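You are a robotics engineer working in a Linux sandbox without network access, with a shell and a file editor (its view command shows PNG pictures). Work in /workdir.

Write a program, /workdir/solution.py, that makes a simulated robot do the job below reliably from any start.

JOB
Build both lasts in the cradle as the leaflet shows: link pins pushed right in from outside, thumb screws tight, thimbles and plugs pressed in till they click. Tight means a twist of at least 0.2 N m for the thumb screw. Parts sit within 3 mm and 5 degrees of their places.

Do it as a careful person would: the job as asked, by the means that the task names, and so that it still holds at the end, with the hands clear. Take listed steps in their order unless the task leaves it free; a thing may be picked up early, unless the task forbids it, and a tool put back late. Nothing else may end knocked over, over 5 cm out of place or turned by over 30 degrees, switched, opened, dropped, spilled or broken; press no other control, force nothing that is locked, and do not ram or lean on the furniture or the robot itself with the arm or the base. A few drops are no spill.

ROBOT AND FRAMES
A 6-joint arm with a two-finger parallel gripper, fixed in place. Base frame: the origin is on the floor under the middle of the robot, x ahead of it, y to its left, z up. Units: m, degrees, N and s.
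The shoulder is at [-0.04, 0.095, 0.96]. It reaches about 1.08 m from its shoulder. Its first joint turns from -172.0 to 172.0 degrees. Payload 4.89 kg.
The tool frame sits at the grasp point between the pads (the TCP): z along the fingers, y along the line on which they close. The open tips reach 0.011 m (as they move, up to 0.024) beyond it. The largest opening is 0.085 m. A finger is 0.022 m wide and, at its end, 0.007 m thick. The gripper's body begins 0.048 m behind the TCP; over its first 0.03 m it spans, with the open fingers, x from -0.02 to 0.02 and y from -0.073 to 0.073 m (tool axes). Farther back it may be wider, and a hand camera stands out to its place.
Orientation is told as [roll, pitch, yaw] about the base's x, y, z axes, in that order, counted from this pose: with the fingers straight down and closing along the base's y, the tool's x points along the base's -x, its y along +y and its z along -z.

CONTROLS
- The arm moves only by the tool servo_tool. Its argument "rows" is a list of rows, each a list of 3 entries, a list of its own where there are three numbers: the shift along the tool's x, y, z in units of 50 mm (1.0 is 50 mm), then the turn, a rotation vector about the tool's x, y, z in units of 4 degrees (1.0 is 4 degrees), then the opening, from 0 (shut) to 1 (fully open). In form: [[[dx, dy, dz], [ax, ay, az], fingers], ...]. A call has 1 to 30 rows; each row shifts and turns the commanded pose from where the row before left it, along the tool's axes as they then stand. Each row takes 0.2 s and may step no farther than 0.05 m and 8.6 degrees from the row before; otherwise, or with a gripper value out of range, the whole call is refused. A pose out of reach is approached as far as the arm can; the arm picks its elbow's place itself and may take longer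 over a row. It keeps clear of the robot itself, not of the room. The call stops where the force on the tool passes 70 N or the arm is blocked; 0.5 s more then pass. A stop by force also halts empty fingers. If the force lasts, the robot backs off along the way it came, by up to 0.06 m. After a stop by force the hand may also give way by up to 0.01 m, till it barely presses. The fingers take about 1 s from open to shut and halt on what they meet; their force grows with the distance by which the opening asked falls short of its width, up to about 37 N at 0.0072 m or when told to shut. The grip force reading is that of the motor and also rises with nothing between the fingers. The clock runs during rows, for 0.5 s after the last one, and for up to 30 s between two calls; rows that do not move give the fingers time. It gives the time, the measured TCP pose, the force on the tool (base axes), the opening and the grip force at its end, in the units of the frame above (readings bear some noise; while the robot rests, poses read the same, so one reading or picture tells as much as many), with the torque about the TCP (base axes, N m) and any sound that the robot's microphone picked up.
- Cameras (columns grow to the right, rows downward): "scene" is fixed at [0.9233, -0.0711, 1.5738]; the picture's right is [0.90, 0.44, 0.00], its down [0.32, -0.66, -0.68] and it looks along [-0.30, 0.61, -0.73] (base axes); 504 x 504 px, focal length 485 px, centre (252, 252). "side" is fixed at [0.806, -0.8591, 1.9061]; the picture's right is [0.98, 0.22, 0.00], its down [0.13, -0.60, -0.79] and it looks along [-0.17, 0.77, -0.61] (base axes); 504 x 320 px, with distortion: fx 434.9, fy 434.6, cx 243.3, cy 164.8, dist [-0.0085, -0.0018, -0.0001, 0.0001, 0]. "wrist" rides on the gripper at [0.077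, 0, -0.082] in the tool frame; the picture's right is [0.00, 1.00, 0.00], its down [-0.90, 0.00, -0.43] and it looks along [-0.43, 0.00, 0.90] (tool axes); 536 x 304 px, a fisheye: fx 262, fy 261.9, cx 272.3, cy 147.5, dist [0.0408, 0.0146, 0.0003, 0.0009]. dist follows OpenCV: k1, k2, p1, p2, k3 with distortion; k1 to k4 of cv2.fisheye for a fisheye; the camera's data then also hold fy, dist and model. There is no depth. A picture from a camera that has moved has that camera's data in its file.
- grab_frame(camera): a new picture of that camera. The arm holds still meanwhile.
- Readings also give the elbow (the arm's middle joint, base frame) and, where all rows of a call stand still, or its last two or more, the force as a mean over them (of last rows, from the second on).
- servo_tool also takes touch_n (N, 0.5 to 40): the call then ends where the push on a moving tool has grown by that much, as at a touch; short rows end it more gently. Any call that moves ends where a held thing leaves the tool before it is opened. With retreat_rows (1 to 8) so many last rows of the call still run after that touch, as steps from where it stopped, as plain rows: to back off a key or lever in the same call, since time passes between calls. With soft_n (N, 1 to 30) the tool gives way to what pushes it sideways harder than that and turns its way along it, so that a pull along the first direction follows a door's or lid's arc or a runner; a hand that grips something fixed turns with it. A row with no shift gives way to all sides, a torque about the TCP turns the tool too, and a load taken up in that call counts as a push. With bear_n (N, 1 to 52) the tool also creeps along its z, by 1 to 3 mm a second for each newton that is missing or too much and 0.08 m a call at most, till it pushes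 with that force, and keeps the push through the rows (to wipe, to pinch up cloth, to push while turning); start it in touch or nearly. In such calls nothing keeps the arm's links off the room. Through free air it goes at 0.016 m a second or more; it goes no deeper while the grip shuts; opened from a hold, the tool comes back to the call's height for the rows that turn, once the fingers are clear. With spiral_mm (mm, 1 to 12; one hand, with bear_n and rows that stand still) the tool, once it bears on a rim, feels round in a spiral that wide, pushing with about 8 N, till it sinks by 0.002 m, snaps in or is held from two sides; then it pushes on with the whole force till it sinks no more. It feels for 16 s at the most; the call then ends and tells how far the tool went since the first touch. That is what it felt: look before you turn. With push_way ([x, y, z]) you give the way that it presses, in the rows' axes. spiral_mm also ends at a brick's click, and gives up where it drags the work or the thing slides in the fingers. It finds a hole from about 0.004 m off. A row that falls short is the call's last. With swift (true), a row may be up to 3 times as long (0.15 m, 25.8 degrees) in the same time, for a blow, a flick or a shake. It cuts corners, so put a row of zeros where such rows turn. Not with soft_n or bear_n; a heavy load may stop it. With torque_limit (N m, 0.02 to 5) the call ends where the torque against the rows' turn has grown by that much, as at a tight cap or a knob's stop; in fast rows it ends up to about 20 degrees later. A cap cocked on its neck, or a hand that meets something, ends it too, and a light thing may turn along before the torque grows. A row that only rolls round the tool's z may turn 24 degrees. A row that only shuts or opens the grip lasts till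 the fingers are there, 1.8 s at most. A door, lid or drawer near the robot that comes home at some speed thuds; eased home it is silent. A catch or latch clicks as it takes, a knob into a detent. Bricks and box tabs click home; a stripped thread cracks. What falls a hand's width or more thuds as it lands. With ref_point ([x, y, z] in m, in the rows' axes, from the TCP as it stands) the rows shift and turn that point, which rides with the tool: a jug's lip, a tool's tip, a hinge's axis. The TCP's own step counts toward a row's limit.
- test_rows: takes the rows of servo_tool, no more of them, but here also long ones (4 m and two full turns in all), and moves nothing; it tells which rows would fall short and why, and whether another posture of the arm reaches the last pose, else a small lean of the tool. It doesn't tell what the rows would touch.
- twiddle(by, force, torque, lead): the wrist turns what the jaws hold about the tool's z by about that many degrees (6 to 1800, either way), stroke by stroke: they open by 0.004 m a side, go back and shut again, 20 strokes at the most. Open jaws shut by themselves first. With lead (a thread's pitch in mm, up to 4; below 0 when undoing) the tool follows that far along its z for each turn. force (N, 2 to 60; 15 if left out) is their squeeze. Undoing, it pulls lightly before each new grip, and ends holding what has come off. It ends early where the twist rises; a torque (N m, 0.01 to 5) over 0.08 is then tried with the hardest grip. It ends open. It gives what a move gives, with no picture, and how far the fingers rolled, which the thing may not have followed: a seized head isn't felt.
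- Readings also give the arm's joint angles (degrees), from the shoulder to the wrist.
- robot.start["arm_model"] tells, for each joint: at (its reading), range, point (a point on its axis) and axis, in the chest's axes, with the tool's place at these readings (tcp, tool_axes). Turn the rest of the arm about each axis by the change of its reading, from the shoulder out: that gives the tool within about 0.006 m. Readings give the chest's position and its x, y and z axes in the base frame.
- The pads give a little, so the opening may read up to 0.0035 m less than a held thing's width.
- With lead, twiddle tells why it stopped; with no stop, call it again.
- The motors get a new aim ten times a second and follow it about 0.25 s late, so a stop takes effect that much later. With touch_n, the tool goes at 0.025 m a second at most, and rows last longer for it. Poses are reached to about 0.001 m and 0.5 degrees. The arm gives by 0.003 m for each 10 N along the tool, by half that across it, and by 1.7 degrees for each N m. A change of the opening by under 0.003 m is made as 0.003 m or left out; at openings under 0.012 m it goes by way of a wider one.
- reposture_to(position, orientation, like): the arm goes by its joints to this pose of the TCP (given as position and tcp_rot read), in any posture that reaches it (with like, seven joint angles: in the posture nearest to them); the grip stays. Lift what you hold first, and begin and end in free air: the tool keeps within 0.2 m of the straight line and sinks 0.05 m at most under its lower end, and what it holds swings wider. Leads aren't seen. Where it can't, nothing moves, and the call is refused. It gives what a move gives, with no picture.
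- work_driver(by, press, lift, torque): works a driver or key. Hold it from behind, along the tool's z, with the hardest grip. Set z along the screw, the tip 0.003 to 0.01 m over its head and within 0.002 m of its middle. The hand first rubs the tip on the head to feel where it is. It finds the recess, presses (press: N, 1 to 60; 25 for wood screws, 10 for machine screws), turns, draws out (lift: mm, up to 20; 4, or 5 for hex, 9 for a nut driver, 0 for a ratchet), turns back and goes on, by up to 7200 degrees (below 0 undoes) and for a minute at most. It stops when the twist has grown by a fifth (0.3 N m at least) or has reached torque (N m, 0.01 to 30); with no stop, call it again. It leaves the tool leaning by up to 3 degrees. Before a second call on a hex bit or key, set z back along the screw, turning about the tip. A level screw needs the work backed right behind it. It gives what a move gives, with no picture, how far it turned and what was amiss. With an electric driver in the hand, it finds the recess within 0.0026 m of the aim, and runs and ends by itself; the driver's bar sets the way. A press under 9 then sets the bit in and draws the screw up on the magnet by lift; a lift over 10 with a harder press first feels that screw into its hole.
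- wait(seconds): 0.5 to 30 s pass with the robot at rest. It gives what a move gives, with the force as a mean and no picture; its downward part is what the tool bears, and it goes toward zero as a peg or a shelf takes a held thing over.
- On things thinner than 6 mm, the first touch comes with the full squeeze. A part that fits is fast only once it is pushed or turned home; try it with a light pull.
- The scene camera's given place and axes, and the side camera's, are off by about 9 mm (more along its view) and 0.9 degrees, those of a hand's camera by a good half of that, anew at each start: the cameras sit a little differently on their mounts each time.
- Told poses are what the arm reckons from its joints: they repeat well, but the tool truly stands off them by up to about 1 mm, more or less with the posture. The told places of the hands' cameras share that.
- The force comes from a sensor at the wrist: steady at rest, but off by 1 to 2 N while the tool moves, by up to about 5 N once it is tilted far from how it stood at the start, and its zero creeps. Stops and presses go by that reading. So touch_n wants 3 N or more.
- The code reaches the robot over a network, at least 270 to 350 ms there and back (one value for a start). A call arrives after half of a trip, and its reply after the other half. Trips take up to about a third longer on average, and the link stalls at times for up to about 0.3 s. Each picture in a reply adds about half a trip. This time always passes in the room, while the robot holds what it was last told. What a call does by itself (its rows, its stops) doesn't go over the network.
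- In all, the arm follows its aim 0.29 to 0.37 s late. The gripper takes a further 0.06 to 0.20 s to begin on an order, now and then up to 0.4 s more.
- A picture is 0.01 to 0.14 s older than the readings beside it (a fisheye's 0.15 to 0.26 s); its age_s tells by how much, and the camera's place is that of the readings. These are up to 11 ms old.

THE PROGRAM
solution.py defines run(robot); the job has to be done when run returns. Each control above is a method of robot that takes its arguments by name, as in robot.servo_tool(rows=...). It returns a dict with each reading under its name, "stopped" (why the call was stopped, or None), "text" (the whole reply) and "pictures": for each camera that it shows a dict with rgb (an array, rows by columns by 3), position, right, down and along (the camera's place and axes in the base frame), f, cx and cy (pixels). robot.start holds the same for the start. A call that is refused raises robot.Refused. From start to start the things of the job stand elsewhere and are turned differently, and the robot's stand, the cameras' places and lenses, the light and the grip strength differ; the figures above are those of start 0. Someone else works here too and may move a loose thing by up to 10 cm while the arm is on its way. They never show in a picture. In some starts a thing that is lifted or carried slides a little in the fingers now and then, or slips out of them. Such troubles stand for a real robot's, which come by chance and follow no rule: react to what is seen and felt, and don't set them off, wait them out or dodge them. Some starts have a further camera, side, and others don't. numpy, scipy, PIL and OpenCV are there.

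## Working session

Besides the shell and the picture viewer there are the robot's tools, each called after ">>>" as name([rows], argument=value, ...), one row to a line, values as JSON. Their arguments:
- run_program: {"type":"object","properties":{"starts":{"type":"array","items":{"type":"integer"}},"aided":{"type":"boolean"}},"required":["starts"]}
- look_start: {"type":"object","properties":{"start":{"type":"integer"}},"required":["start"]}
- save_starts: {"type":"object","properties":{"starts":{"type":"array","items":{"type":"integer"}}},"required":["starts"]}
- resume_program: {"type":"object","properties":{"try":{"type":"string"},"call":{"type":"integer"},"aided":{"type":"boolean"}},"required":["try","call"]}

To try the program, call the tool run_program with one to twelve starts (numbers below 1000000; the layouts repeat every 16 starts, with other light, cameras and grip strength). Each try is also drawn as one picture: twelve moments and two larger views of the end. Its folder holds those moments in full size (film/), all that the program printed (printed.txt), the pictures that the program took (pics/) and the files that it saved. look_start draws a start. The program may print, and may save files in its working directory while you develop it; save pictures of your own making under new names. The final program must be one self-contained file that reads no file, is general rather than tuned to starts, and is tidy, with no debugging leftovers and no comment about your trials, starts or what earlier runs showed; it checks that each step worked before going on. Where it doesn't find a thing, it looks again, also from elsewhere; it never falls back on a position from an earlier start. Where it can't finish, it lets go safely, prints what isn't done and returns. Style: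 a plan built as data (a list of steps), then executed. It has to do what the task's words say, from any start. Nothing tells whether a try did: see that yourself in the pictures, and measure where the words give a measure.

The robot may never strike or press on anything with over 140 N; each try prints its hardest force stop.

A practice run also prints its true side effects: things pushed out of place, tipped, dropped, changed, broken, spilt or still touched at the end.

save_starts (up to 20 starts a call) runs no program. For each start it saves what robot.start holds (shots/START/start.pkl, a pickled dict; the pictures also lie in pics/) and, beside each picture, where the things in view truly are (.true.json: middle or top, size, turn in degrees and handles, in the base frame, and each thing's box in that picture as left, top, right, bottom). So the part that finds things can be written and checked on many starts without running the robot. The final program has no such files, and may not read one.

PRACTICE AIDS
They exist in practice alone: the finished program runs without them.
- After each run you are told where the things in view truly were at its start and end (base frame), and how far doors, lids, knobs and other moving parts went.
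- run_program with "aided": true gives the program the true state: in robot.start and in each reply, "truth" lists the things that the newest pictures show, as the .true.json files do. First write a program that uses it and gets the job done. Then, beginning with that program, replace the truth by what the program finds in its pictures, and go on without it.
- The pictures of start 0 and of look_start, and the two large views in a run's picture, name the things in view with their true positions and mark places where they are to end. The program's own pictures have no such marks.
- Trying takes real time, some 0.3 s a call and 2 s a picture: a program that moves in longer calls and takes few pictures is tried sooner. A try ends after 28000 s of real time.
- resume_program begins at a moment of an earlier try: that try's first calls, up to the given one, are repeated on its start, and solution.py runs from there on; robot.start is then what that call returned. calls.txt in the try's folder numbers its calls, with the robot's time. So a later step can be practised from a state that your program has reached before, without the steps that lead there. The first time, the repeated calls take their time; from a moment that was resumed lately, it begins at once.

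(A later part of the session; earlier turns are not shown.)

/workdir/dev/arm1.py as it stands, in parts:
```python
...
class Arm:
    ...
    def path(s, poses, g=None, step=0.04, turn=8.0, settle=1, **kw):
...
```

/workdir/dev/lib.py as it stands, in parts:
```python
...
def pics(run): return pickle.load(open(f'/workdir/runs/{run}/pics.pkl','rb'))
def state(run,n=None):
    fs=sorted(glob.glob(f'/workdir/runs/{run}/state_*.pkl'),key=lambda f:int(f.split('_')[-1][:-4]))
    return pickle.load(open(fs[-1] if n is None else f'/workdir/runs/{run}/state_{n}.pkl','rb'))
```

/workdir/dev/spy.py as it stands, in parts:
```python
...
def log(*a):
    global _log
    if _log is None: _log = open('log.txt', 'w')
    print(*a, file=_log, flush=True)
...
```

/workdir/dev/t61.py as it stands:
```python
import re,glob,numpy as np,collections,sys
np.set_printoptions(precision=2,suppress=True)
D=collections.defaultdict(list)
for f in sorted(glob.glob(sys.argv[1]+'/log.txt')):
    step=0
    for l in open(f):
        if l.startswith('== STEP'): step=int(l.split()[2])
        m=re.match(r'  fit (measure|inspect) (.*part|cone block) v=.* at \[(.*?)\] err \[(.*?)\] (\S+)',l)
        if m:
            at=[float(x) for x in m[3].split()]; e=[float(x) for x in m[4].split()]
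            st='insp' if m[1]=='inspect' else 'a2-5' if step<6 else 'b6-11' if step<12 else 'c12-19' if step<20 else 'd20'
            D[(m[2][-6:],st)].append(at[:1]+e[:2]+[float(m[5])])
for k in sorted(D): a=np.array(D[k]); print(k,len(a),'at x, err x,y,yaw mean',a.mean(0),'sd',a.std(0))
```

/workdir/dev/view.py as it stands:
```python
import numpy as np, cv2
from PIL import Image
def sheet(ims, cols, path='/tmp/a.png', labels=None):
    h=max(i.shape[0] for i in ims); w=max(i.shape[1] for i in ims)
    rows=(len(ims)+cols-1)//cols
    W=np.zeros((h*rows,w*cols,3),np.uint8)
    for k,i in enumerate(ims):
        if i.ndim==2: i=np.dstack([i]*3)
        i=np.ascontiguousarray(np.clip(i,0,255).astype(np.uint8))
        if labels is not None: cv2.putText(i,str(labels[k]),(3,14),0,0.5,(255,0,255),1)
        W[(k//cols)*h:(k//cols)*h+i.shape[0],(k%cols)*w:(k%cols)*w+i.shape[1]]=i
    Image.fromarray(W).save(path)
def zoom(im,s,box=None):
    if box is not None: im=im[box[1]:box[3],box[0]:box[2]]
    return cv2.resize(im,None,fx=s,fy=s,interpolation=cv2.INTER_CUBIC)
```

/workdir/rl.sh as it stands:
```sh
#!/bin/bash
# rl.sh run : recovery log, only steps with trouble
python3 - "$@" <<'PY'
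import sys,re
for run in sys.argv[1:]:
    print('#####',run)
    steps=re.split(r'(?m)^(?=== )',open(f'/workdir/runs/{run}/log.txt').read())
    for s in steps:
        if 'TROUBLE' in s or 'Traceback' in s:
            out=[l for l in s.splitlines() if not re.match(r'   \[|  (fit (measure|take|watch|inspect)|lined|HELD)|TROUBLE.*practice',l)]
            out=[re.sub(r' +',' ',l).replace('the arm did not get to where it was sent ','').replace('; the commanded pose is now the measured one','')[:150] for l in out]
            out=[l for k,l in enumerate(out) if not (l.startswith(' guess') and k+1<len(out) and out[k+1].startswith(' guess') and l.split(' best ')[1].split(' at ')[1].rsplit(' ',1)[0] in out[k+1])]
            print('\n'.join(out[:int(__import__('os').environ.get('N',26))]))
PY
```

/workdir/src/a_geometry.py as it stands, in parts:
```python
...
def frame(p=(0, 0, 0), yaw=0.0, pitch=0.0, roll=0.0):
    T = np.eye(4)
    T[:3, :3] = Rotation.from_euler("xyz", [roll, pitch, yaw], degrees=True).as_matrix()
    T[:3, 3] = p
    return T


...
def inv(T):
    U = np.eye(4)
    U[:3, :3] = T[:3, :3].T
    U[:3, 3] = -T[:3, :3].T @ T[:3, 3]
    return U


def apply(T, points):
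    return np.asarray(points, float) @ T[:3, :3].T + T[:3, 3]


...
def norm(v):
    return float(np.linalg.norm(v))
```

```bash
cd /workdir; N=30 ./rl.sh 030_start24 030_start28 030_start38 030_start31 | cut -c1-135; cd dev; python t61.py "../runs/030_*" | grep d20
```

```text
##### 030_start24
== STEP 3 [39] set in the right forepart
 TAKE right forepart at [32, -199, 20] w=82 cost=-100 lean=0 err [ 0. -0.6 1.9] -0.0 tilt 0
TROUBLE [45] (stopped in row 14: the held thing left the tool)
 letgo right forepart [0. 0. 0. 0. 0. 0.] at [50, -63, 78]
 SURVEY 50 {'right forepart': 1}
 guess right forepart near [6, -78, 41] views 6 best 1.30 at [12, -78, 41] 1s
 LYING right forepart s=0.97 n=1226 at [10, -71, 41] z-axis [-0.24 0.28 0.93] err [-0.9 -0.8 1.3] -0.2 tilt 22
 TAKE right forepart at [10, -71, 41] w=82 cost=-93 lean=22 err [-0.9 -0.8 1.3] -0.2 tilt 22
 letgo right forepart [ 0.4 0.3 -0. 0.2 -0. 0.1] at [0, -220, 20]
 TAKE right forepart at [1, -221, 20] w=82 cost=-100 lean=0 err [ 0.1 -0.6 1.9] 0.0 tilt 0
 letgo right forepart [ 0.8 -0.4 -0.1 0. -0. -0. ] at [46, -59, 28]
== STEP 7 [162] put in the right link plate
 TAKE link plate at [-134, -421, 24] w=6 cost=-100 lean=0 err [ 0.1 -0.8 1.4] -0.4 tilt 0
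TROUBLE [167] (stopped in row 6: the held thing left the tool)
 letgo link plate [0. 0. 0. 0. 0. 0.] at [-126, -393, 66]
 SURVEY 170 {'link plate': 1}
 guess link plate near [-139, -431, 30] views 6 best 0.35 at [-140, -433, 28] 1s
 LYING link plate s=0.76 n=189 at [-134, -421, 22] z-axis [-0. -0. 1.] err [ 0.5 -0.4 -0.6] -0.6 tilt 0
 TAKE link plate at [-134, -421, 22] w=6 cost=-100 lean=0 err [ 0.5 -0.4 -0.6] -0.6 tilt 0
 letgo link plate [ 0.3 0.5 -1.8 -0. 0.1 0.1] at [-27, -60, 44]
== STEP 14 [331] tighten the left thumb screw
 TAKE thumb screw at [-53, 413, 26] w=26 cost=-100 lean=0 err [-0. -0.2 1.2] 90.1 tilt 0
TROUBLE [336] (stopped in row 23: the held thing left the tool)
 letgo thumb screw [0. 0. 0. 0. 0. 0.] at [1, 151, 39]
 SURVEY 339 {'thumb screw': 1}
 guess thumb screw near [-9, 179, 0] views 6 best 1.14 at [-9, 176, 0] 1s
 LYING thumb screw s=0.81 n=277 at [-9, 177, 1] z-axis [ 0.73 -0.65 0.2 ] err [-1.7 -0.1 1. ] -56.8 tilt 78
 TAKE thumb screw at [-9, 177, 1] w=26 cost=0 lean=18 err [-1.7 0.1 1. ] -18.7 tilt 78
TROUBLE [372] the fingers met something on their way to the thumb screw
 SURVEY 373 {'thumb screw': 1}
 guess thumb screw near [-9, 179, 0] views 6 best 1.15 at [-9, 179, 0] 1s
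 LYING thumb screw s=0.85 n=288 at [-9, 178, 1] z-axis [ 0.73 -0.65 0.2 ] err [-1.7 -0.2 0.8] -56.7 tilt 78
 guess thumb screw near [-9, 176, 0] views 6 best 1.15 at [-9, 179, 0] 1s
 LYING thumb screw s=0.88 n=297 at [-9, 177, 0] z-axis [ 0.73 -0.65 0.23] err [-0.6 0. 0.8] -17.5 tilt 78
 guess thumb screw near [1, 151, 18] views 6 best 0.38 at [-5, 160, 22] 1s
 LYING thumb screw NO s=0.31 n=100 at [0, 161, 24] z-axis [-0.12 -0.41 -0.91] err [ -8.8 19.8 -22.4] 92.5 tilt 78
 guess thumb screw near [-13, 148, 18] views 6 best 0.40 at [-13, 154, 22] 1s
 LYING thumb screw NO s=0.32 n=101 at [-11, 146, 23] z-axis [-0.24 0.47 -0.85] err [ 14.2 -7.7 -36.5] -39.1 tilt 78
 guess thumb screw near [-9, 178, 1] views 6 best 1.15 at [-9, 178, 1] 1s
 LYING thumb screw s=0.85 n=295 at [-9, 178, 1] z-axis [ 0.73 -0.65 0.2 ] err [-1.7 -0.2 0.8] -56.7 tilt 78
 TAKE thumb screw at [-9, 178, 1] w=26 cost=0 lean=4 err [-1.7 0.1 0.8] -18.7 tilt 78
 letgo thumb screw [ 4. 0.4 -0.7 0.1 0.2 -0.1] at [0, 200, 9]
 guess thumb screw near [1, 203, 0] views 6 best 1.18 at [1, 203, 0] 1s
 LYING thumb screw s=0.86 n=302 at [2, 203, 1] z-axis [ 0.72 -0.66 0.2 ] err [-1.7 0.1 1.2] -9.6 tilt 78
 TAKE thumb screw at [2, 203, 1] w=26 cost=0 lean=26 err [-1.6 0.3 1.2] 28.4 tilt 78
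 letgo thumb screw [ 0.6 0. 4.4 0.1 -0. 30.1] at [18, 59, 73]
##### 030_start28
== STEP 9 [158] push in the right front pin
 TAKE link pin at [-135, -416, 26] w=13.5 cost=-100 lean=0 err [ 0.4 -0.4 -0.1] 90.0 tilt 90
TROUBLE [175] the link pin does not go in
 letgo link pin [0. 0. 0. 0. 0. 0.] at [-9, -122, 44]
 SURVEY 178 {'link pin': 1}
 guess link pin near [-14, -90, 21] views 4 best 0.33 at [-15, -105, 9] 1s
 LYING link pin s=0.51 n=59 at [-10, -68, 35] z-axis [-0.01 -0.01 1. ] err [51.9 -5.1 31.2] 89.8 tilt 100
 guess link pin near [-13, -122, 1] views 6 best 0.41 at [-13, -122, 1] 1s
 LYING link pin s=0.66 n=204 at [-13, -121, 5] z-axis [ 0.13 -0.17 0.98] err [-0.7 0. 0.9] 92.1 tilt 100
 TAKE link pin at [-13, -121, 5] w=13.5 cost=-89 lean=4 err [-0.7 0.1 0.9] 92.1 tilt 100
 letgo link pin [-0. -0.1 -0.3 -0.1 0.1 0. ] at [-20, -220, -3]
 guess link pin near [-18, -220, -6] views 6 best 0.43 at [-20, -220, -4] 1s
 LYING link pin s=0.70 n=213 at [-20, -220, -3] z-axis [-0.17 -0.05 0.98] err [-1.3 0.2 0.3] 89.4 tilt 85
 TAKE link pin at [-20, -220, -3] w=13.5 cost=-97 lean=5 err [-1.3 0.2 0.3] 89.4 tilt 85
 letgo link pin [-1.9 0.5 0.3 -0. -0. -0.1] at [-6, -68, 35]
##### 030_start38
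== STEP 5 [75] set in the right heel part
 TAKE heel part at [-116, -231, 39] w=54 cost=-100 lean=0 err [ 0.7 -0.2 1.2] -0.1 tilt 0
 fit put_in heel part v=[1.6 1. 0. 0. 0. 1. ] s=0.38 n=60 at [-26.2 -58.2 1. ] err [-1.1 3.1 -6.8] 3.9 tilt 4
 fit put_in heel part v=[2.7 0.8 0. 0. 0. 0.8] s=0.41 n=74 at [-25. -58.6 0.8] err [ 0.8 2.1 -5.8] 3.7 tilt 2
TROUBLE [96] the heel part does not go in
 letgo heel part [ 0.3 1.7 8.1 -0. -0.1 0. ] at [-80, -200, 39]
 SURVEY 101 {}
 TAKE heel part at [-77, -200, 39] w=54 cost=-100 lean=0 err [ 0.8 -0.5 1.2] -0.4 tilt 0
 fit put_in heel part v=[ 1.7 -0.4 0. 0. 0. 0.3] s=0.23 n=40 at [-21.7 -60.2 0.3] err [ 1.2 2.3 -14.8] 5.2 tilt 2
 letgo heel part [-4.1 6.4 4.6 -0.4 0.8 3.9] at [-70, -60, 47]
##### 030_start31
== STEP 12 [216] set on the left cone block
 TAKE cone block at [40, 334, 14] w=41 cost=-100 lean=0 err [-0.1 0.9 -0.2] -0.7 tilt 0
TROUBLE [222] the fingers did not close on the cone block
 SURVEY 223 {'cone block': 1}
 TAKE cone block at [128, 358, 14] w=41 cost=-84 lean=16 err [-0.5 0.5 -0.2] -0.4 tilt 0
 letgo cone block [ 0.6 0.6 1.6 0.1 -0.1 -0.3] at [-14, 59, 73]
('l part', 'd20') 120 at x, err x,y,yaw mean [-28.23   0.53  -0.2    0.14] sd [0.57 0.35 0.52 0.77]
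('repart', 'd20') 120 at x, err x,y,yaw mean [-27.03  -0.18  -0.22   0.09] sd [0.53 0.42 0.4  0.41]
```

```bash
cd /workdir/dev && cat > t66.py <<'EOF'
# end states against the true cradle; screw stops; clicks
exec(open('lib.py').read())
import os,sys
R=frame(yaw=45); E=[]
for d in sorted(glob.glob(f'../runs/{sys.argv[1]}_*')):
    run=os.path.basename(d); s=state(run); P=pics(run); c=apply(inv(R),s['cradle'][:3,3])*1e3; c=np.round((c[:2]-(32,25))/50)*50+(32,25); out=''
    for t in P[-1]['truth']:
        p=apply(inv(R),t['centre'])[:2]*1e3-c; sd=np.sign(p[1])
        n={'left forepart':(47.5,59),'right forepart':(47.5,59),'heel part':(-75,60),'cone block':(-14,60),'link plate':(-27.5,60),'steel thimble':(-88.3,60),'size plug':(77.1,56.9),'thumb screw':(18.2,60)}.get(t['name'])
        if n: e=p-(n[0],sd*n[1]); E.append((t['name'][-5:],*e)); out+=f" {norm(e):.1f}"
    L=open(d+'/log.txt').read()
    print(run[4:],out,'| torque',len(re.findall('torque asked for',L)),'clicks',len(re.findall('heard:.*(snap|click)',L)),set(re.findall(r'heard: ([^/\n]*)',L))-{'a click','a snap'})
for k in sorted({e[0] for e in E}): a=np.array([e[1:] for e in E if e[0]==k]); print(k,a.mean(0),a.std(0),np.abs(a).max(0))
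EOF
python t66.py 030
```

```text
start16  0.9 0.4 0.6 0.8 1.0 1.1 1.1 0.6 0.7 1.0 0.3 0.6 | torque 2 clicks 4 {'snap', 'snap '}
start24  0.6 0.4 0.7 0.4 0.9 0.2 1.0 0.7 1.0 0.8 1.0 0.3 | torque 2 clicks 4 {'snap', 'snap '}
start25  0.8 0.4 0.5 0.4 1.0 0.9 1.6 1.1 0.8 1.0 1.4 0.7 | torque 2 clicks 4 {'snap', 'snap '}
start26  0.6 0.4 0.7 0.4 0.9 0.2 0.8 0.6 1.0 0.4 1.1 0.3 | torque 2 clicks 4 {'snap', 'snap '}
start27  0.9 0.4 0.8 0.2 0.2 0.5 1.9 0.4 0.7 0.2 1.3 1.2 | torque 2 clicks 4 {'snap', 'snap '}
start28  0.6 0.9 0.9 0.3 0.8 0.4 1.1 0.4 0.9 0.3 0.8 0.8 | torque 2 clicks 4 {'snap '}
start29  0.3 1.4 2.0 1.3 0.8 0.6 1.7 1.4 0.6 0.9 0.4 0.5 | torque 2 clicks 4 {'snap', 'snap '}
start30  0.3 0.5 1.9 1.0 0.5 0.8 0.7 0.2 0.4 1.2 0.6 0.8 | torque 2 clicks 4 {'snap '}
start31  1.1 0.6 1.6 1.4 1.2 0.6 0.6 0.2 0.8 1.0 1.7 0.6 | torque 2 clicks 4 {'snap', 'snap '}
start32  0.9 0.4 0.9 0.8 1.1 1.1 0.4 0.6 0.7 0.2 0.3 0.6 | torque 2 clicks 4 {'snap', 'snap '}
start34  0.9 1.4 1.6 0.9 0.4 0.6 0.8 0.1 0.5 0.9 0.4 1.0 | torque 2 clicks 4 {'snap', 'snap '}
start38  0.3 0.4 1.5 0.6 0.5 0.8 0.7 0.3 0.7 0.6 1.6 0.8 | torque 2 clicks 4 {'snap '}
 part [-0.22  0.07] [0.37 0.57] [1.31 1.26]
 plug [0.47 0.44] [0.34 0.73] [1.04 1.74]
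block [-0.03 -0.79] [0.69 0.55] [1.54 1.97]
epart [0.14 0.24] [0.54 0.47] [0.98 1.06]
imble [-0.42 -0.42] [0.37 0.37] [0.94 1.15]
plate [-0.38 -0.14] [0.46 0.41] [1.43 1.26]
screw [0.36 0.04] [0.45 0.47] [1.16 0.85]
```

```bash
cd /workdir && ls && ls src dev && wc -l src/*.py && cat build.sh && cat lg.sh
```

```text
__pycache__
build.sh
dev
lg.sh
pics
rl.sh
runs
shots
solution.py
src
src_v1
start0
dev:
_all.py
arm0.py
arm1.py
cal0.py
cal6.py
calb0.py
calb6.py
carve.pkl
carve.py
cfg.py
cradles.pkl
cu.py
drop.py
ex1.py
ex10.py
ex2.py
ex3.py
ex4.py
ex5.py
ex6.py
ex7.py
ex8.py
ex9.py
fallback_025.py
fit0.py
fitshape.py
geo.py
he0.npy
he6.npy
lab.py
lib.py
probes.py
rect.py
runall.sh
sh.py
shape0.py
shape_cone.pkl
shape_fore.pkl
shape_heel.pkl
slides.py
spy.py
survey0.pkl
survey6.pkl
t1.py
t10.py
t11.py
t12.py
t13.py
t14.py
t14b.py
t15.py
t16.py
t17.py
t2.py
t20.py
t21.py
t22.py
t3.py
t30.py
t31.py
t4.py
t40.py
t41.py
t42.py
t43.py
t44.py
t45.py
t46.py
t47.py
t5.py
t50.py
t51.py
t52.py
t6.py
t60.py
t61.py
t62.py
t63.py
t64.py
t65.py
t66.py
t7.py
t8.py
t9.py
tr.py
trace.py
view.py
x1.py
x2.py

src:
a_geometry.py
b_shapes.py
c_vision.py
d_hand.py
e_bench.py
f_grips.py
g_handling.py
h_job.py
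i_run.py
   98 src/a_geometry.py
  261 src/b_shapes.py
  436 src/c_vision.py
  158 src/d_hand.py
  302 src/e_bench.py
  199 src/f_grips.py
  208 src/g_handling.py
  170 src/h_job.py
   55 src/i_run.py
 1887 total
#!/bin/bash
# build.sh [dev files...]
cd /workdir
cat src/[a-z]_*.py > solution.py
for f in "$@"; do cat dev/$f >> solution.py; done
python -m py_compile solution.py && wc -l solution.py
#!/bin/bash
# lg.sh run_dir from_pattern : compact log
sed -n "/$2/,\$p" /workdir/runs/$1/log.txt | grep -v "\] picture" | sed 's/mean force: \[[^]]*\]//; s/ servo / /; s/the force on the tool changed by as much as was asked; the commanded pose now lies where it stopped/TOUCH/; s/the force on the tool changed by as much as was asked; the commanded pose now lies on[^/]*/TOUCH2/; s/ M=\[[^]]*\]//; s/stopped in row/row/; s/, /,/g; s/  */ /g' | cut -c1-${3:-230}
```

```bash
cd /workdir && ./lg.sh 030_start38 "STEP 5" | head -120
```

```text
== STEP 5 [75] set in the right heel part
 [76] 189s 16 p=[468.8,320.1,891.9] r=[0.1,0.0,41.8] F=[0.4,0.1,0.2] o=72.5 g=0.0 
 fit inspect heel part v=[-0.2 0.1 0. 0. 0. 0. ] s=0.96 n=201 at [ -69.4 -233.1 -3. ] err [ 0.7 -0.2 1.2] -0.1 tilt 0
 TAKE heel part at [-116,-231,39] w=54 cost=-100 lean=0 err [ 0.7 -0.2 1.2] -0.1 tilt 0
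 [78] 195s 24 {'touch_n': 6} p=[469.2,320.5,792.0] r=[0.2,0.0,41.8] F=[0.6,0.0,0.0] o=72.5 g=0.1 
 [79] 197s 1 p=[469.2,320.6,792.2] r=[0.1,0.0,41.8] F=[-0.3,0.0,3.1] o=53.5 g=38.2 
 HELD heel part [80] truth-belief in tool [0.7 0.1 1.2] tilt 0
 fit take heel part v=[0.1 0.2 0. 0. 0. 0. ] s=0.55 n=86 at [ -69.3 -232.9 -3. ] err [ 0.8 -0. 1.2] -0.1 tilt 0
 fit take heel part v=[ 1.2 -2.2 -2.3 -0.2 1.2 -5.5] s=0.72 n=127 at [ -69.7 -239.7 -8.4] err [ 2.2 -2.1 -1.1] -5.5 tilt 0
 [81] 203s 19 p=[376.9,468.4,852.3] r=[0.3,-0.2,45.0] F=[-0.1,0.3,-2.3] o=53.5 g=38.7 
 HELD heel part [82] truth-belief in tool [ 0.5 -0.4 1.3] tilt 0
 fit watch_load heel part v=[-4. 1.8 6.5 -1.2 -4.4 3. ] s=0.75 n=121 at [-30.1 -63.2 -2.2] err [-1.8 0.1 5.7] -2.2 tilt 0
 [83] 206s 9 {'touch_n': 5} p=[381.1,469.4,817.5] r=[1.5,4.1,41.9] F=[-0.3,-0.4,-2.0] o=53.5 g=38.4 
 [84] 208s 3 p=[382.2,471.8,817.8] r=[1.5,4.2,42.0] F=[-2.1,-1.4,-2.3] o=53.5 g=38.6 
 lined [ 0. 0.3 -0.2 -0. -0.1 0.2]
 [85] 210s 20 {'touch_n': 5} p=[381.6,472.2,808.8] r=[1.5,4.1,41.9] F=[-0.4,0.1,-2.4] o=53.5 g=39.1 row 9: TOUCH2
 HELD heel part [86] truth-belief in tool [-3.6 -3.2 7.7] tilt 4 SLID
 fit put_in heel part v=[1.6 1. 0. 0. 0. 1. ] s=0.38 n=60 at [-26.2 -58.2 1. ] err [-1.1 3.1 -6.8] 3.9 tilt 4
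 [87] 219s 3 {'bear_n': 7,'spiral_mm': 4,'push_way': [-0.07,-0.03,1.0]} p=[380.3,473.4,801.3] r=[0.1,3.6,43.9] F=[0.4,-0.6,-2.5] o=53.5 g=38.6 / the tool went since the first touch: [-0.0014,0.0013,-0.003] / row 3: it sank and bea
 [88] 222s 8 p=[379.9,473.4,818.0] r=[0.1,3.6,43.9] F=[0.2,0.3,-3.0] o=53.5 g=38.7 
 [89] 224s 3 p=[382.7,471.9,818.2] r=[1.6,4.0,41.9] F=[-0.1,-0.2,-2.6] o=53.5 g=38.7 
 [90] 225s 3 p=[381.6,471.7,818.4] r=[1.6,4.0,41.9] F=[0.2,0.1,-2.6] o=53.5 g=38.3 
 [91] 227s 3 p=[382.6,470.9,818.2] r=[1.6,4.0,41.9] F=[-0.1,0.1,-2.2] o=53.5 g=38.5 
 lined [-0.2 -0.5 0.2 0.1 -0.3 0.1]
 [92] 229s 20 {'touch_n': 5} p=[381.7,471.8,807.6] r=[1.9,4.0,42.1] F=[-0.9,2.2,-2.9] o=53.5 g=38.2 row 10: TOUCH2
 HELD heel part [93] truth-belief in tool [-3.1 -2.2 7.6] tilt 2 SLID
 fit put_in heel part v=[2.7 0.8 0. 0. 0. 0.8] s=0.41 n=74 at [-25. -58.6 0.8] err [ 0.8 2.1 -5.8] 3.7 tilt 2
 [94] 248s 3 {'bear_n': 7,'spiral_mm': 6,'push_way': [-0.07,-0.03,1.0]} p=[379.3,474.7,801.6] r=[-0.4,4.0,40.1] F=[0.6,-8.9,6.5] o=53.5 g=38.9 / the tool went since the first touch: [-0.0023,0.0021,-0.0003]
 [95] 251s 8 p=[378.6,476.0,815.2] r=[-0.5,3.7,40.1] F=[2.8,-2.0,-3.6] o=53.5 g=37.9 
 [96] 253s 4 p=[378.6,476.0,815.3] r=[-0.5,3.8,40.1] F=[2.8,-1.8,-3.3] o=53.5 g=38.9 
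TROUBLE [96] the heel part does not go in
 [97] 258s 18 p=[476.2,369.8,798.7] r=[1.5,4.2,41.8] F=[-0.1,0.2,-2.7] o=53.5 g=38.0 
 [98] 259s 4 p=[476.2,369.8,798.7] r=[1.5,4.2,41.8] F=[-0.3,0.2,-2.7] o=53.5 g=38.6 
 [99] 261s 15 {'touch_n': 4} p=[476.4,369.9,794.0] r=[1.5,4.2,41.8] F=[0.0,-0.3,-2.3] o=53.5 g=38.2 row 7: TOUCH2
 letgo heel part [ 0.3 1.7 8.1 -0. -0.1 0. ] at [-80,-200,39]
 [100] 263s 1 p=[476.5,370.0,794.2] r=[1.5,4.2,41.8] F=[0.2,-0.2,-0.1] o=72.5 g=0.0 
 [101] 265s 7 p=[479.6,371.1,896.1] r=[1.5,4.2,41.8] F=[0.1,-0.2,-0.5] o=72.5 g=0.2 
 SURVEY 101 {}
 [102] 271s 20 p=[168.9,745.4,1022.9] r=[0.2,9.9,69.7] F=[-0.2,-0.1,-0.1] o=85.2 g=0.0 
 [104] 275s 15 p=[145.2,769.6,1022.5] r=[0.1,9.8,19.9] F=[0.3,-0.5,-0.5] o=85.2 g=0.1 
 [106] 280s 16 p=[323.6,499.5,1020.9] r=[0.2,10.1,44.7] F=[-0.3,0.4,-0.5] o=85.2 g=0.1 
 [108] 285s 16 p=[592.0,319.5,1019.8] r=[0.1,10.1,69.6] F=[0.1,0.4,0.1] o=85.2 g=0.0 
 [110] 289s 15 p=[568.1,344.5,1021.0] r=[0.2,10.1,19.9] F=[-0.2,-0.5,-0.1] o=85.2 g=0.0 
 [112] 298s 17 p=[354.8,617.1,867.9] r=[-0.1,15.1,44.7] F=[0.6,-0.3,-0.2] o=60.5 g=0.0 
 fit measure left forepart v=[-0.1 -0.1 0. 0. 0. 0. ] s=0.85 n=203 at [-25.9 60.1 -0.1] err [-0.4 -0.1 1.2] -0.2 tilt 0
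 fit measure heel part v=[ 0.1 -0.1 0. 0. 0. 0. ] s=0.89 n=174 at [-26.6 60.8 2.2] err [0.8 0.1 1.2] 0.1 tilt 0
 [114] 302s 11 p=[439.6,531.1,867.8] r=[0.0,15.0,44.8] F=[0.1,-0.1,-0.3] o=60.5 g=0.1 
 fit measure right forepart v=[ 4.3 0.9 0. 0. 0. -2. ] s=0.99 n=231 at [-22.9 -56.3 -2. ] err [-1.2 -0.3 1.2] -0.1 tilt 0
 [116] 306s 12 p=[474.6,368.6,891.8] r=[0.1,0.0,41.4] F=[-0.1,-0.1,0.0] o=72.5 g=0.1 
 fit inspect heel part v=[-0.2 0.4 0. 0. 0. -0. ] s=0.96 n=201 at [ -30.5 -203.2 -3.3] err [ 0.8 -0.5 1.2] -0.4 tilt 0
 TAKE heel part at [-77,-200,39] w=54 cost=-100 lean=0 err [ 0.8 -0.5 1.2] -0.4 tilt 0
 [118] 312s 24 {'touch_n': 6} p=[474.8,368.8,791.8] r=[0.1,0.0,41.4] F=[0.3,-0.1,0.3] o=72.5 g=0.1 
 [119] 315s 1 p=[474.8,368.9,791.9] r=[0.0,0.0,41.4] F=[0.4,-0.3,0.3] o=53.5 g=38.6 
 HELD heel part [120] truth-belief in tool [ 0.1 -0.3 1.2] tilt 0
 fit take heel part v=[-0.2 0.2 0. 0. 0. -0. ] s=0.60 n=90 at [ -30.7 -203. -3.4] err [-0.1 0.3 1.2] -0.4 tilt 0
 fit take heel part v=[ 1.1 -2.1 -2.3 -0. 1.1 -4.9] s=0.72 n=113 at [ -31. -209.1 -8.3] err [ 1.2 -1.7 -1. ] -5.4 tilt 0
 [121] 320s 17 p=[379.5,471.1,851.3] r=[0.1,-0.2,44.9] F=[0.0,-0.3,-2.2] o=53.5 g=38.8 
 HELD heel part [122] truth-belief in tool [ 0.6 -0.5 0.6] tilt 0
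 fit watch_load heel part v=[-3.1 2.6 4.5 -0.7 -3. 5.8] s=0.86 n=134 at [-25.9 -59.2 1. ] err [-1. 1.2 2.9] 1.0 tilt 0
 [123] 323s 9 {'touch_n': 5} p=[382.2,471.8,819.6] r=[0.9,3.2,39.1] F=[-3.0,-2.0,-1.3] o=53.5 g=38.9 
 [124] 325s 3 p=[382.5,472.0,819.5] r=[0.9,3.5,39.3] F=[-7.2,-6.1,0.0] o=53.5 g=38.6 
 [125] 327s 4 p=[382.7,472.1,819.6] r=[0.9,3.4,39.2] F=[-7.1,-6.0,0.2] o=53.5 g=38.0 
 [126] 328s 3 p=[383.1,472.3,819.2] r=[0.9,3.8,39.5] F=[-11.5,-9.3,1.1] o=53.5 g=38.6 
 [127] 330s 4 p=[383.2,472.4,819.4] r=[1.0,3.9,39.5] F=[-11.3,-8.9,1.5] o=53.5 g=38.8 
 [128] 331s 3 p=[384.0,472.4,819.6] r=[1.1,4.1,39.9] F=[-15.8,-11.8,3.4] o=53.5 g=38.6 
 [129] 333s 4 p=[384.1,472.4,819.7] r=[1.2,4.2,39.9] F=[-15.5,-11.9,3.5] o=53.5 g=38.1 
 lined [-2.1 0.2 0. 0.6 1.2 1. ]
 [130] 335s 20 {'touch_n': 5} p=[383.8,472.7,815.7] r=[1.2,4.3,39.9] F=[-0.5,-0.2,-2.3] o=53.5 g=38.3 row 5: TOUCH2
 HELD heel part [131] truth-belief in tool [-2.3 -2.9 4.9] tilt 2 SLID
 fit put_in heel part v=[ 1.7 -0.4 0. 0. 0. 0.3] s=0.23 n=40 at [-21.7 -60.2 0.3] err [ 1.2 2.3 -14.8] 5.2 tilt 2
 [132] 346s 3 {'bear_n': 7,'spiral_mm': 4,'push_way': [-0.07,-0.02,1.0]} p=[380.1,473.5,801.1] r=[0.2,3.8,42.8] F=[1.0,-0.7,-3.0] o=53.5 g=38.7 / the tool went since the first touch: [-0.002,0.0,-0.0022] / row 3: it sank and bears
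 letgo heel part [-4.1 6.4 4.6 -0.4 0.8 3.9] at [-70,-60,47]
 [133] 348s 1 p=[380.0,473.5,801.2] r=[0.2,3.7,42.8] F=[0.1,-0.1,-0.3] o=72.7 g=0.0 
 [134] 350s 6 p=[382.2,475.2,894.6] r=[0.2,3.7,42.8] F=[0.0,0.0,-0.5] o=72.7 g=0.0 
 [135] 353s 10 p=[439.9,531.4,867.5] r=[0.1,14.8,44.7] F=[0.3,0.2,-0.2] o=60.7 g=0.2 
 fit measure right forepart v=[-0.1 -0.1 0. 0. 0. 0.1] s=0.89 n=207 at [-23. -56.5 -1.9] err [-0.6 -1.1 1.2] 0.0 tilt 0
 fit measure heel part v=[-1.2 0.7 0. 0. 0. -2. ] s=0.89 n=187 at [-24.6 -60.9 -2. ] err [ 0.4 -0. 1.2] -0.1 tilt 0
 [137] 356s 7 p=[439.6,531.2,867.2] r=[0.1,14.8,44.7] F=[0.3,-0.3,0.6] o=60.7 g=0.0 
 fit measure right forepart v=[-0. 0.1 0. 0. 0. 0. ] s=0.89 n=208 at [-23.1 -56.5 -1.8] err [-0.6 -1. 1.2] 0.1 tilt 0
 fit measure heel part v=[0. 0.1 0. 0. 0. 0. ] s=0.87 n=177 at [-24.6 -60.8 -2. ] err [0.4 0.1 1.2] -0.0 tilt 0
 [139] 359s 8 p=[419.0,511.5,848.8] r=[0.0,-0.2,44.9] F=[0.0,-0.1,0.1] o=63.6 g=0.1 
 [140] 363s 14 {'touch_n': 5} p=[419.4,511.9,814.5] r=[0.0,-0.2,44.9] F=[0.1,-0.6,0.1] o=63.6 g=0.0 
 [141] 364s 1 p=[419.1,511.5,815.4] r=[-0.1,-0.3,45.0] F=[-0.9,0.2,2.0] o=46.8 g=15.2 
 [142] 367s 10 {'touch_n': 10} p=[417.1,509.3,815.4] r=[-0.1,-0.4,44.9] F=[1.8,1.9,3.8] o=46.8 g=14.7 
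 [143] 369s 1 p=[416.0,509.2,814.2] r=[0.2,0.0,44.9] F=[0.4,0.1,0.3] o=63.6 g=0.1 
 [144] 372s 9 p=[439.8,531.3,867.0] r=[0.1,15.1,44.9] F=[0.5,-0.4,-0.3] o=60.5 g=0.1 
 fit measure right forepart v=[-3.3 -1.3 0. 0. 0. 1.9] s=0.84 n=187 at [-26.4 -60.1 0. ] err [-0.4 0. 1.2] -0.1 tilt 0
 fit measure heel part v=[-1.5 -0.6 0. 0. 0. 1.6] s=0.88 n=183 at [-26.1 -59.9 -0.3] err [1. 0.2 1.2] -0.4 tilt 0
== STEP 6 [145] put in the left link plate
 [146] 377s 17 p=[87.1,712.8,903.9] r=[0.1,0.0,49.3] F=[0.4,-0.4,0.0] o=20.4 g=0.1 
 fit inspect tray v=[ 0.6 -0.1 0. 0. 0. -0.2] s=0.92 n=121 at [-89.4 368.7 4.3] 
 TAKE link plate at [-116,318,24] w=6 cost=-100 lean=0 err [-0.5 0. 0.7] 0.2 tilt 0
 [148] 383s 22 {'touch_n': 6} p=[87.1,712.7,804.8] r=[0.1,0.0,49.3] F=[-0.1,0.1,0.0] o=20.4 g=0.2 
 [149] 384s 1 p=[87.1,712.7,804.8] r=[0.1,0.0,49.4] F=[-0.3,-0.1,0.5] o=6.0 g=38.2 
 [150] 392s 30 p=[332.5,593.3,862.3] r=[-0.1,0.1,45.3] F=[0.4,-0.2,-0.9] o=6.0 g=39.1 
 [151] 393s 2 p=[332.4,593.2,862.5] r=[-0.1,0.1,45.3] F=[0.1,-0.4,-1.2] o=6.0 g=39.0 
 HELD link plate [152] truth-belief in tool [0.1 0.2 0.4] tilt 0
 [153] 395s 3 p=[332.5,593.6,856.6] r=[-0.1,0.1,45.3] F=[0.0,-0.1,-0.9] o=6.0 g=39.2 
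 lined [-0.1 -0.2 -0.2 -0.1 0.1 0. ]
 [154] 397s 25 {'touch_n': 5} p=[332.3,593.3,852.6] r=[-0.1,0.0,45.3] F=[0.0,0.1,0.3] o=6.0 g=38.1 row 6: TOUCH2
 [155] 404s 3 {'bear_n': 7,'spiral_mm': 4,'push_way': [0.0,0.0,1.0]} p=[332.2,594.1,824.8] r=[-0.1,0.0,45.3] F=[0.1,-0.4,0.5] o=6.0 g=38.7 / the tool went since the first touch: [-0.0003,0.0005,-0.028] / row 3: it sank and bears a
 letgo link plate [ 0.1 0.4 -0. -0.1 -0. 0. ] at [-26,60,44]
 [156] 405s 1 p=[332.2,594.1,824.8] r=[-0.1,0.0,45.3] F=[0.4,0.2,-0.1] o=19.9 g=0.0 
 [157] 407s 5 p=[332.2,593.9,893.8] r=[-0.1,0.0,45.3] F=[0.0,0.1,-0.5] o=19.9 g=0.0 
 [158] 410s 8 p=[354.7,616.5,867.5] r=[0.1,15.0,44.9] F=[0.3,-0.1,-0.2] o=60.0 g=0.0 
 fit measure left forepart v=[-0. 0.2 0. 0. 0. -0. ] s=0.86 n=184 at [-25.9 60.3 -0.1] err [-0.5 0.1 1.2] -0.2 tilt 0
 fit measure heel part v=[-0.1 0.4 0. 0. 0. -1. ] s=0.92 n=157 at [-26.7 60.3 1.2] err [ 1.4 -0.2 1.2] 0.1 tilt 0
 [160] 413s 8 p=[332.6,594.5,849.3] r=[-0.2,0.1,44.8] F=[0.7,-0.1,0.1] o=62.9 g=0.0 
 [161] 417s 14 {'touch_n': 5} p=[333.2,594.8,814.1] r=[-0.2,0.1,44.8] F=[0.3,-0.3,0.2] o=62.9 g=0.1 
 [162] 418s 1 p=[333.1,594.8,814.2] r=[-0.2,0.1,44.9] F=[0.1,0.1,1.0] o=47.3 g=15.0 
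 [163] 420s 5 {'touch_n': 10} p=[332.5,593.7,814.2] r=[-0.2,0.0,44.9] F=[1.2,1.6,-0.2] o=47.3 g=15.5 
 [164] 422s 1 p=[332.5,593.7,814.2] r=[-0.2,0.0,44.9] F=[0.5,0.0,0.0] o=62.9 g=0.1 
 [165] 425s 9 p=[354.7,616.4,867.8] r=[-0.2,15.1,44.9] F=[-0.4,0.5,-0.1] o=60.0 g=0.0 
 fit measure left forepart v=[-1.3 -0.3 0. 0. 0. 0.4] s=0.86 n=183 at [-27.2 59.5 0.3] err [-0.3 -0.2 1.2] 0.2 tilt 0
 fit measure heel part v=[-0.6 0.1 0. 0. 0. -0.3] s=0.89 n=155 at [-27.3 60.2 0.8] err [ 0.8 -0.1 1.2] -0.3 tilt 0
== STEP 7 [166] put in the right link plate
 [167] 430s 19 p=[578.2,180.7,906.0] r=[-0.1,-0.2,36.8] F=[-0.5,0.2,0.0] o=19.9 g=0.1 
 fit inspect tray v=[ 0.8 -0.1 0. 0. 0. -0.1] s=0.92 n=121 at [-106.6 -362.1 -8.2] 
 TAKE link plate at [-144,-406,24] w=6 cost=-100 lean=0 err [-0.1 -0.5 0.7] -0.3 tilt 0
 [169] 436s 24 {'touch_n': 6} p=[579.1,181.7,805.3] r=[-0.1,-0.2,36.8] F=[-0.1,0.2,0.0] o=19.9 g=0.1 
```

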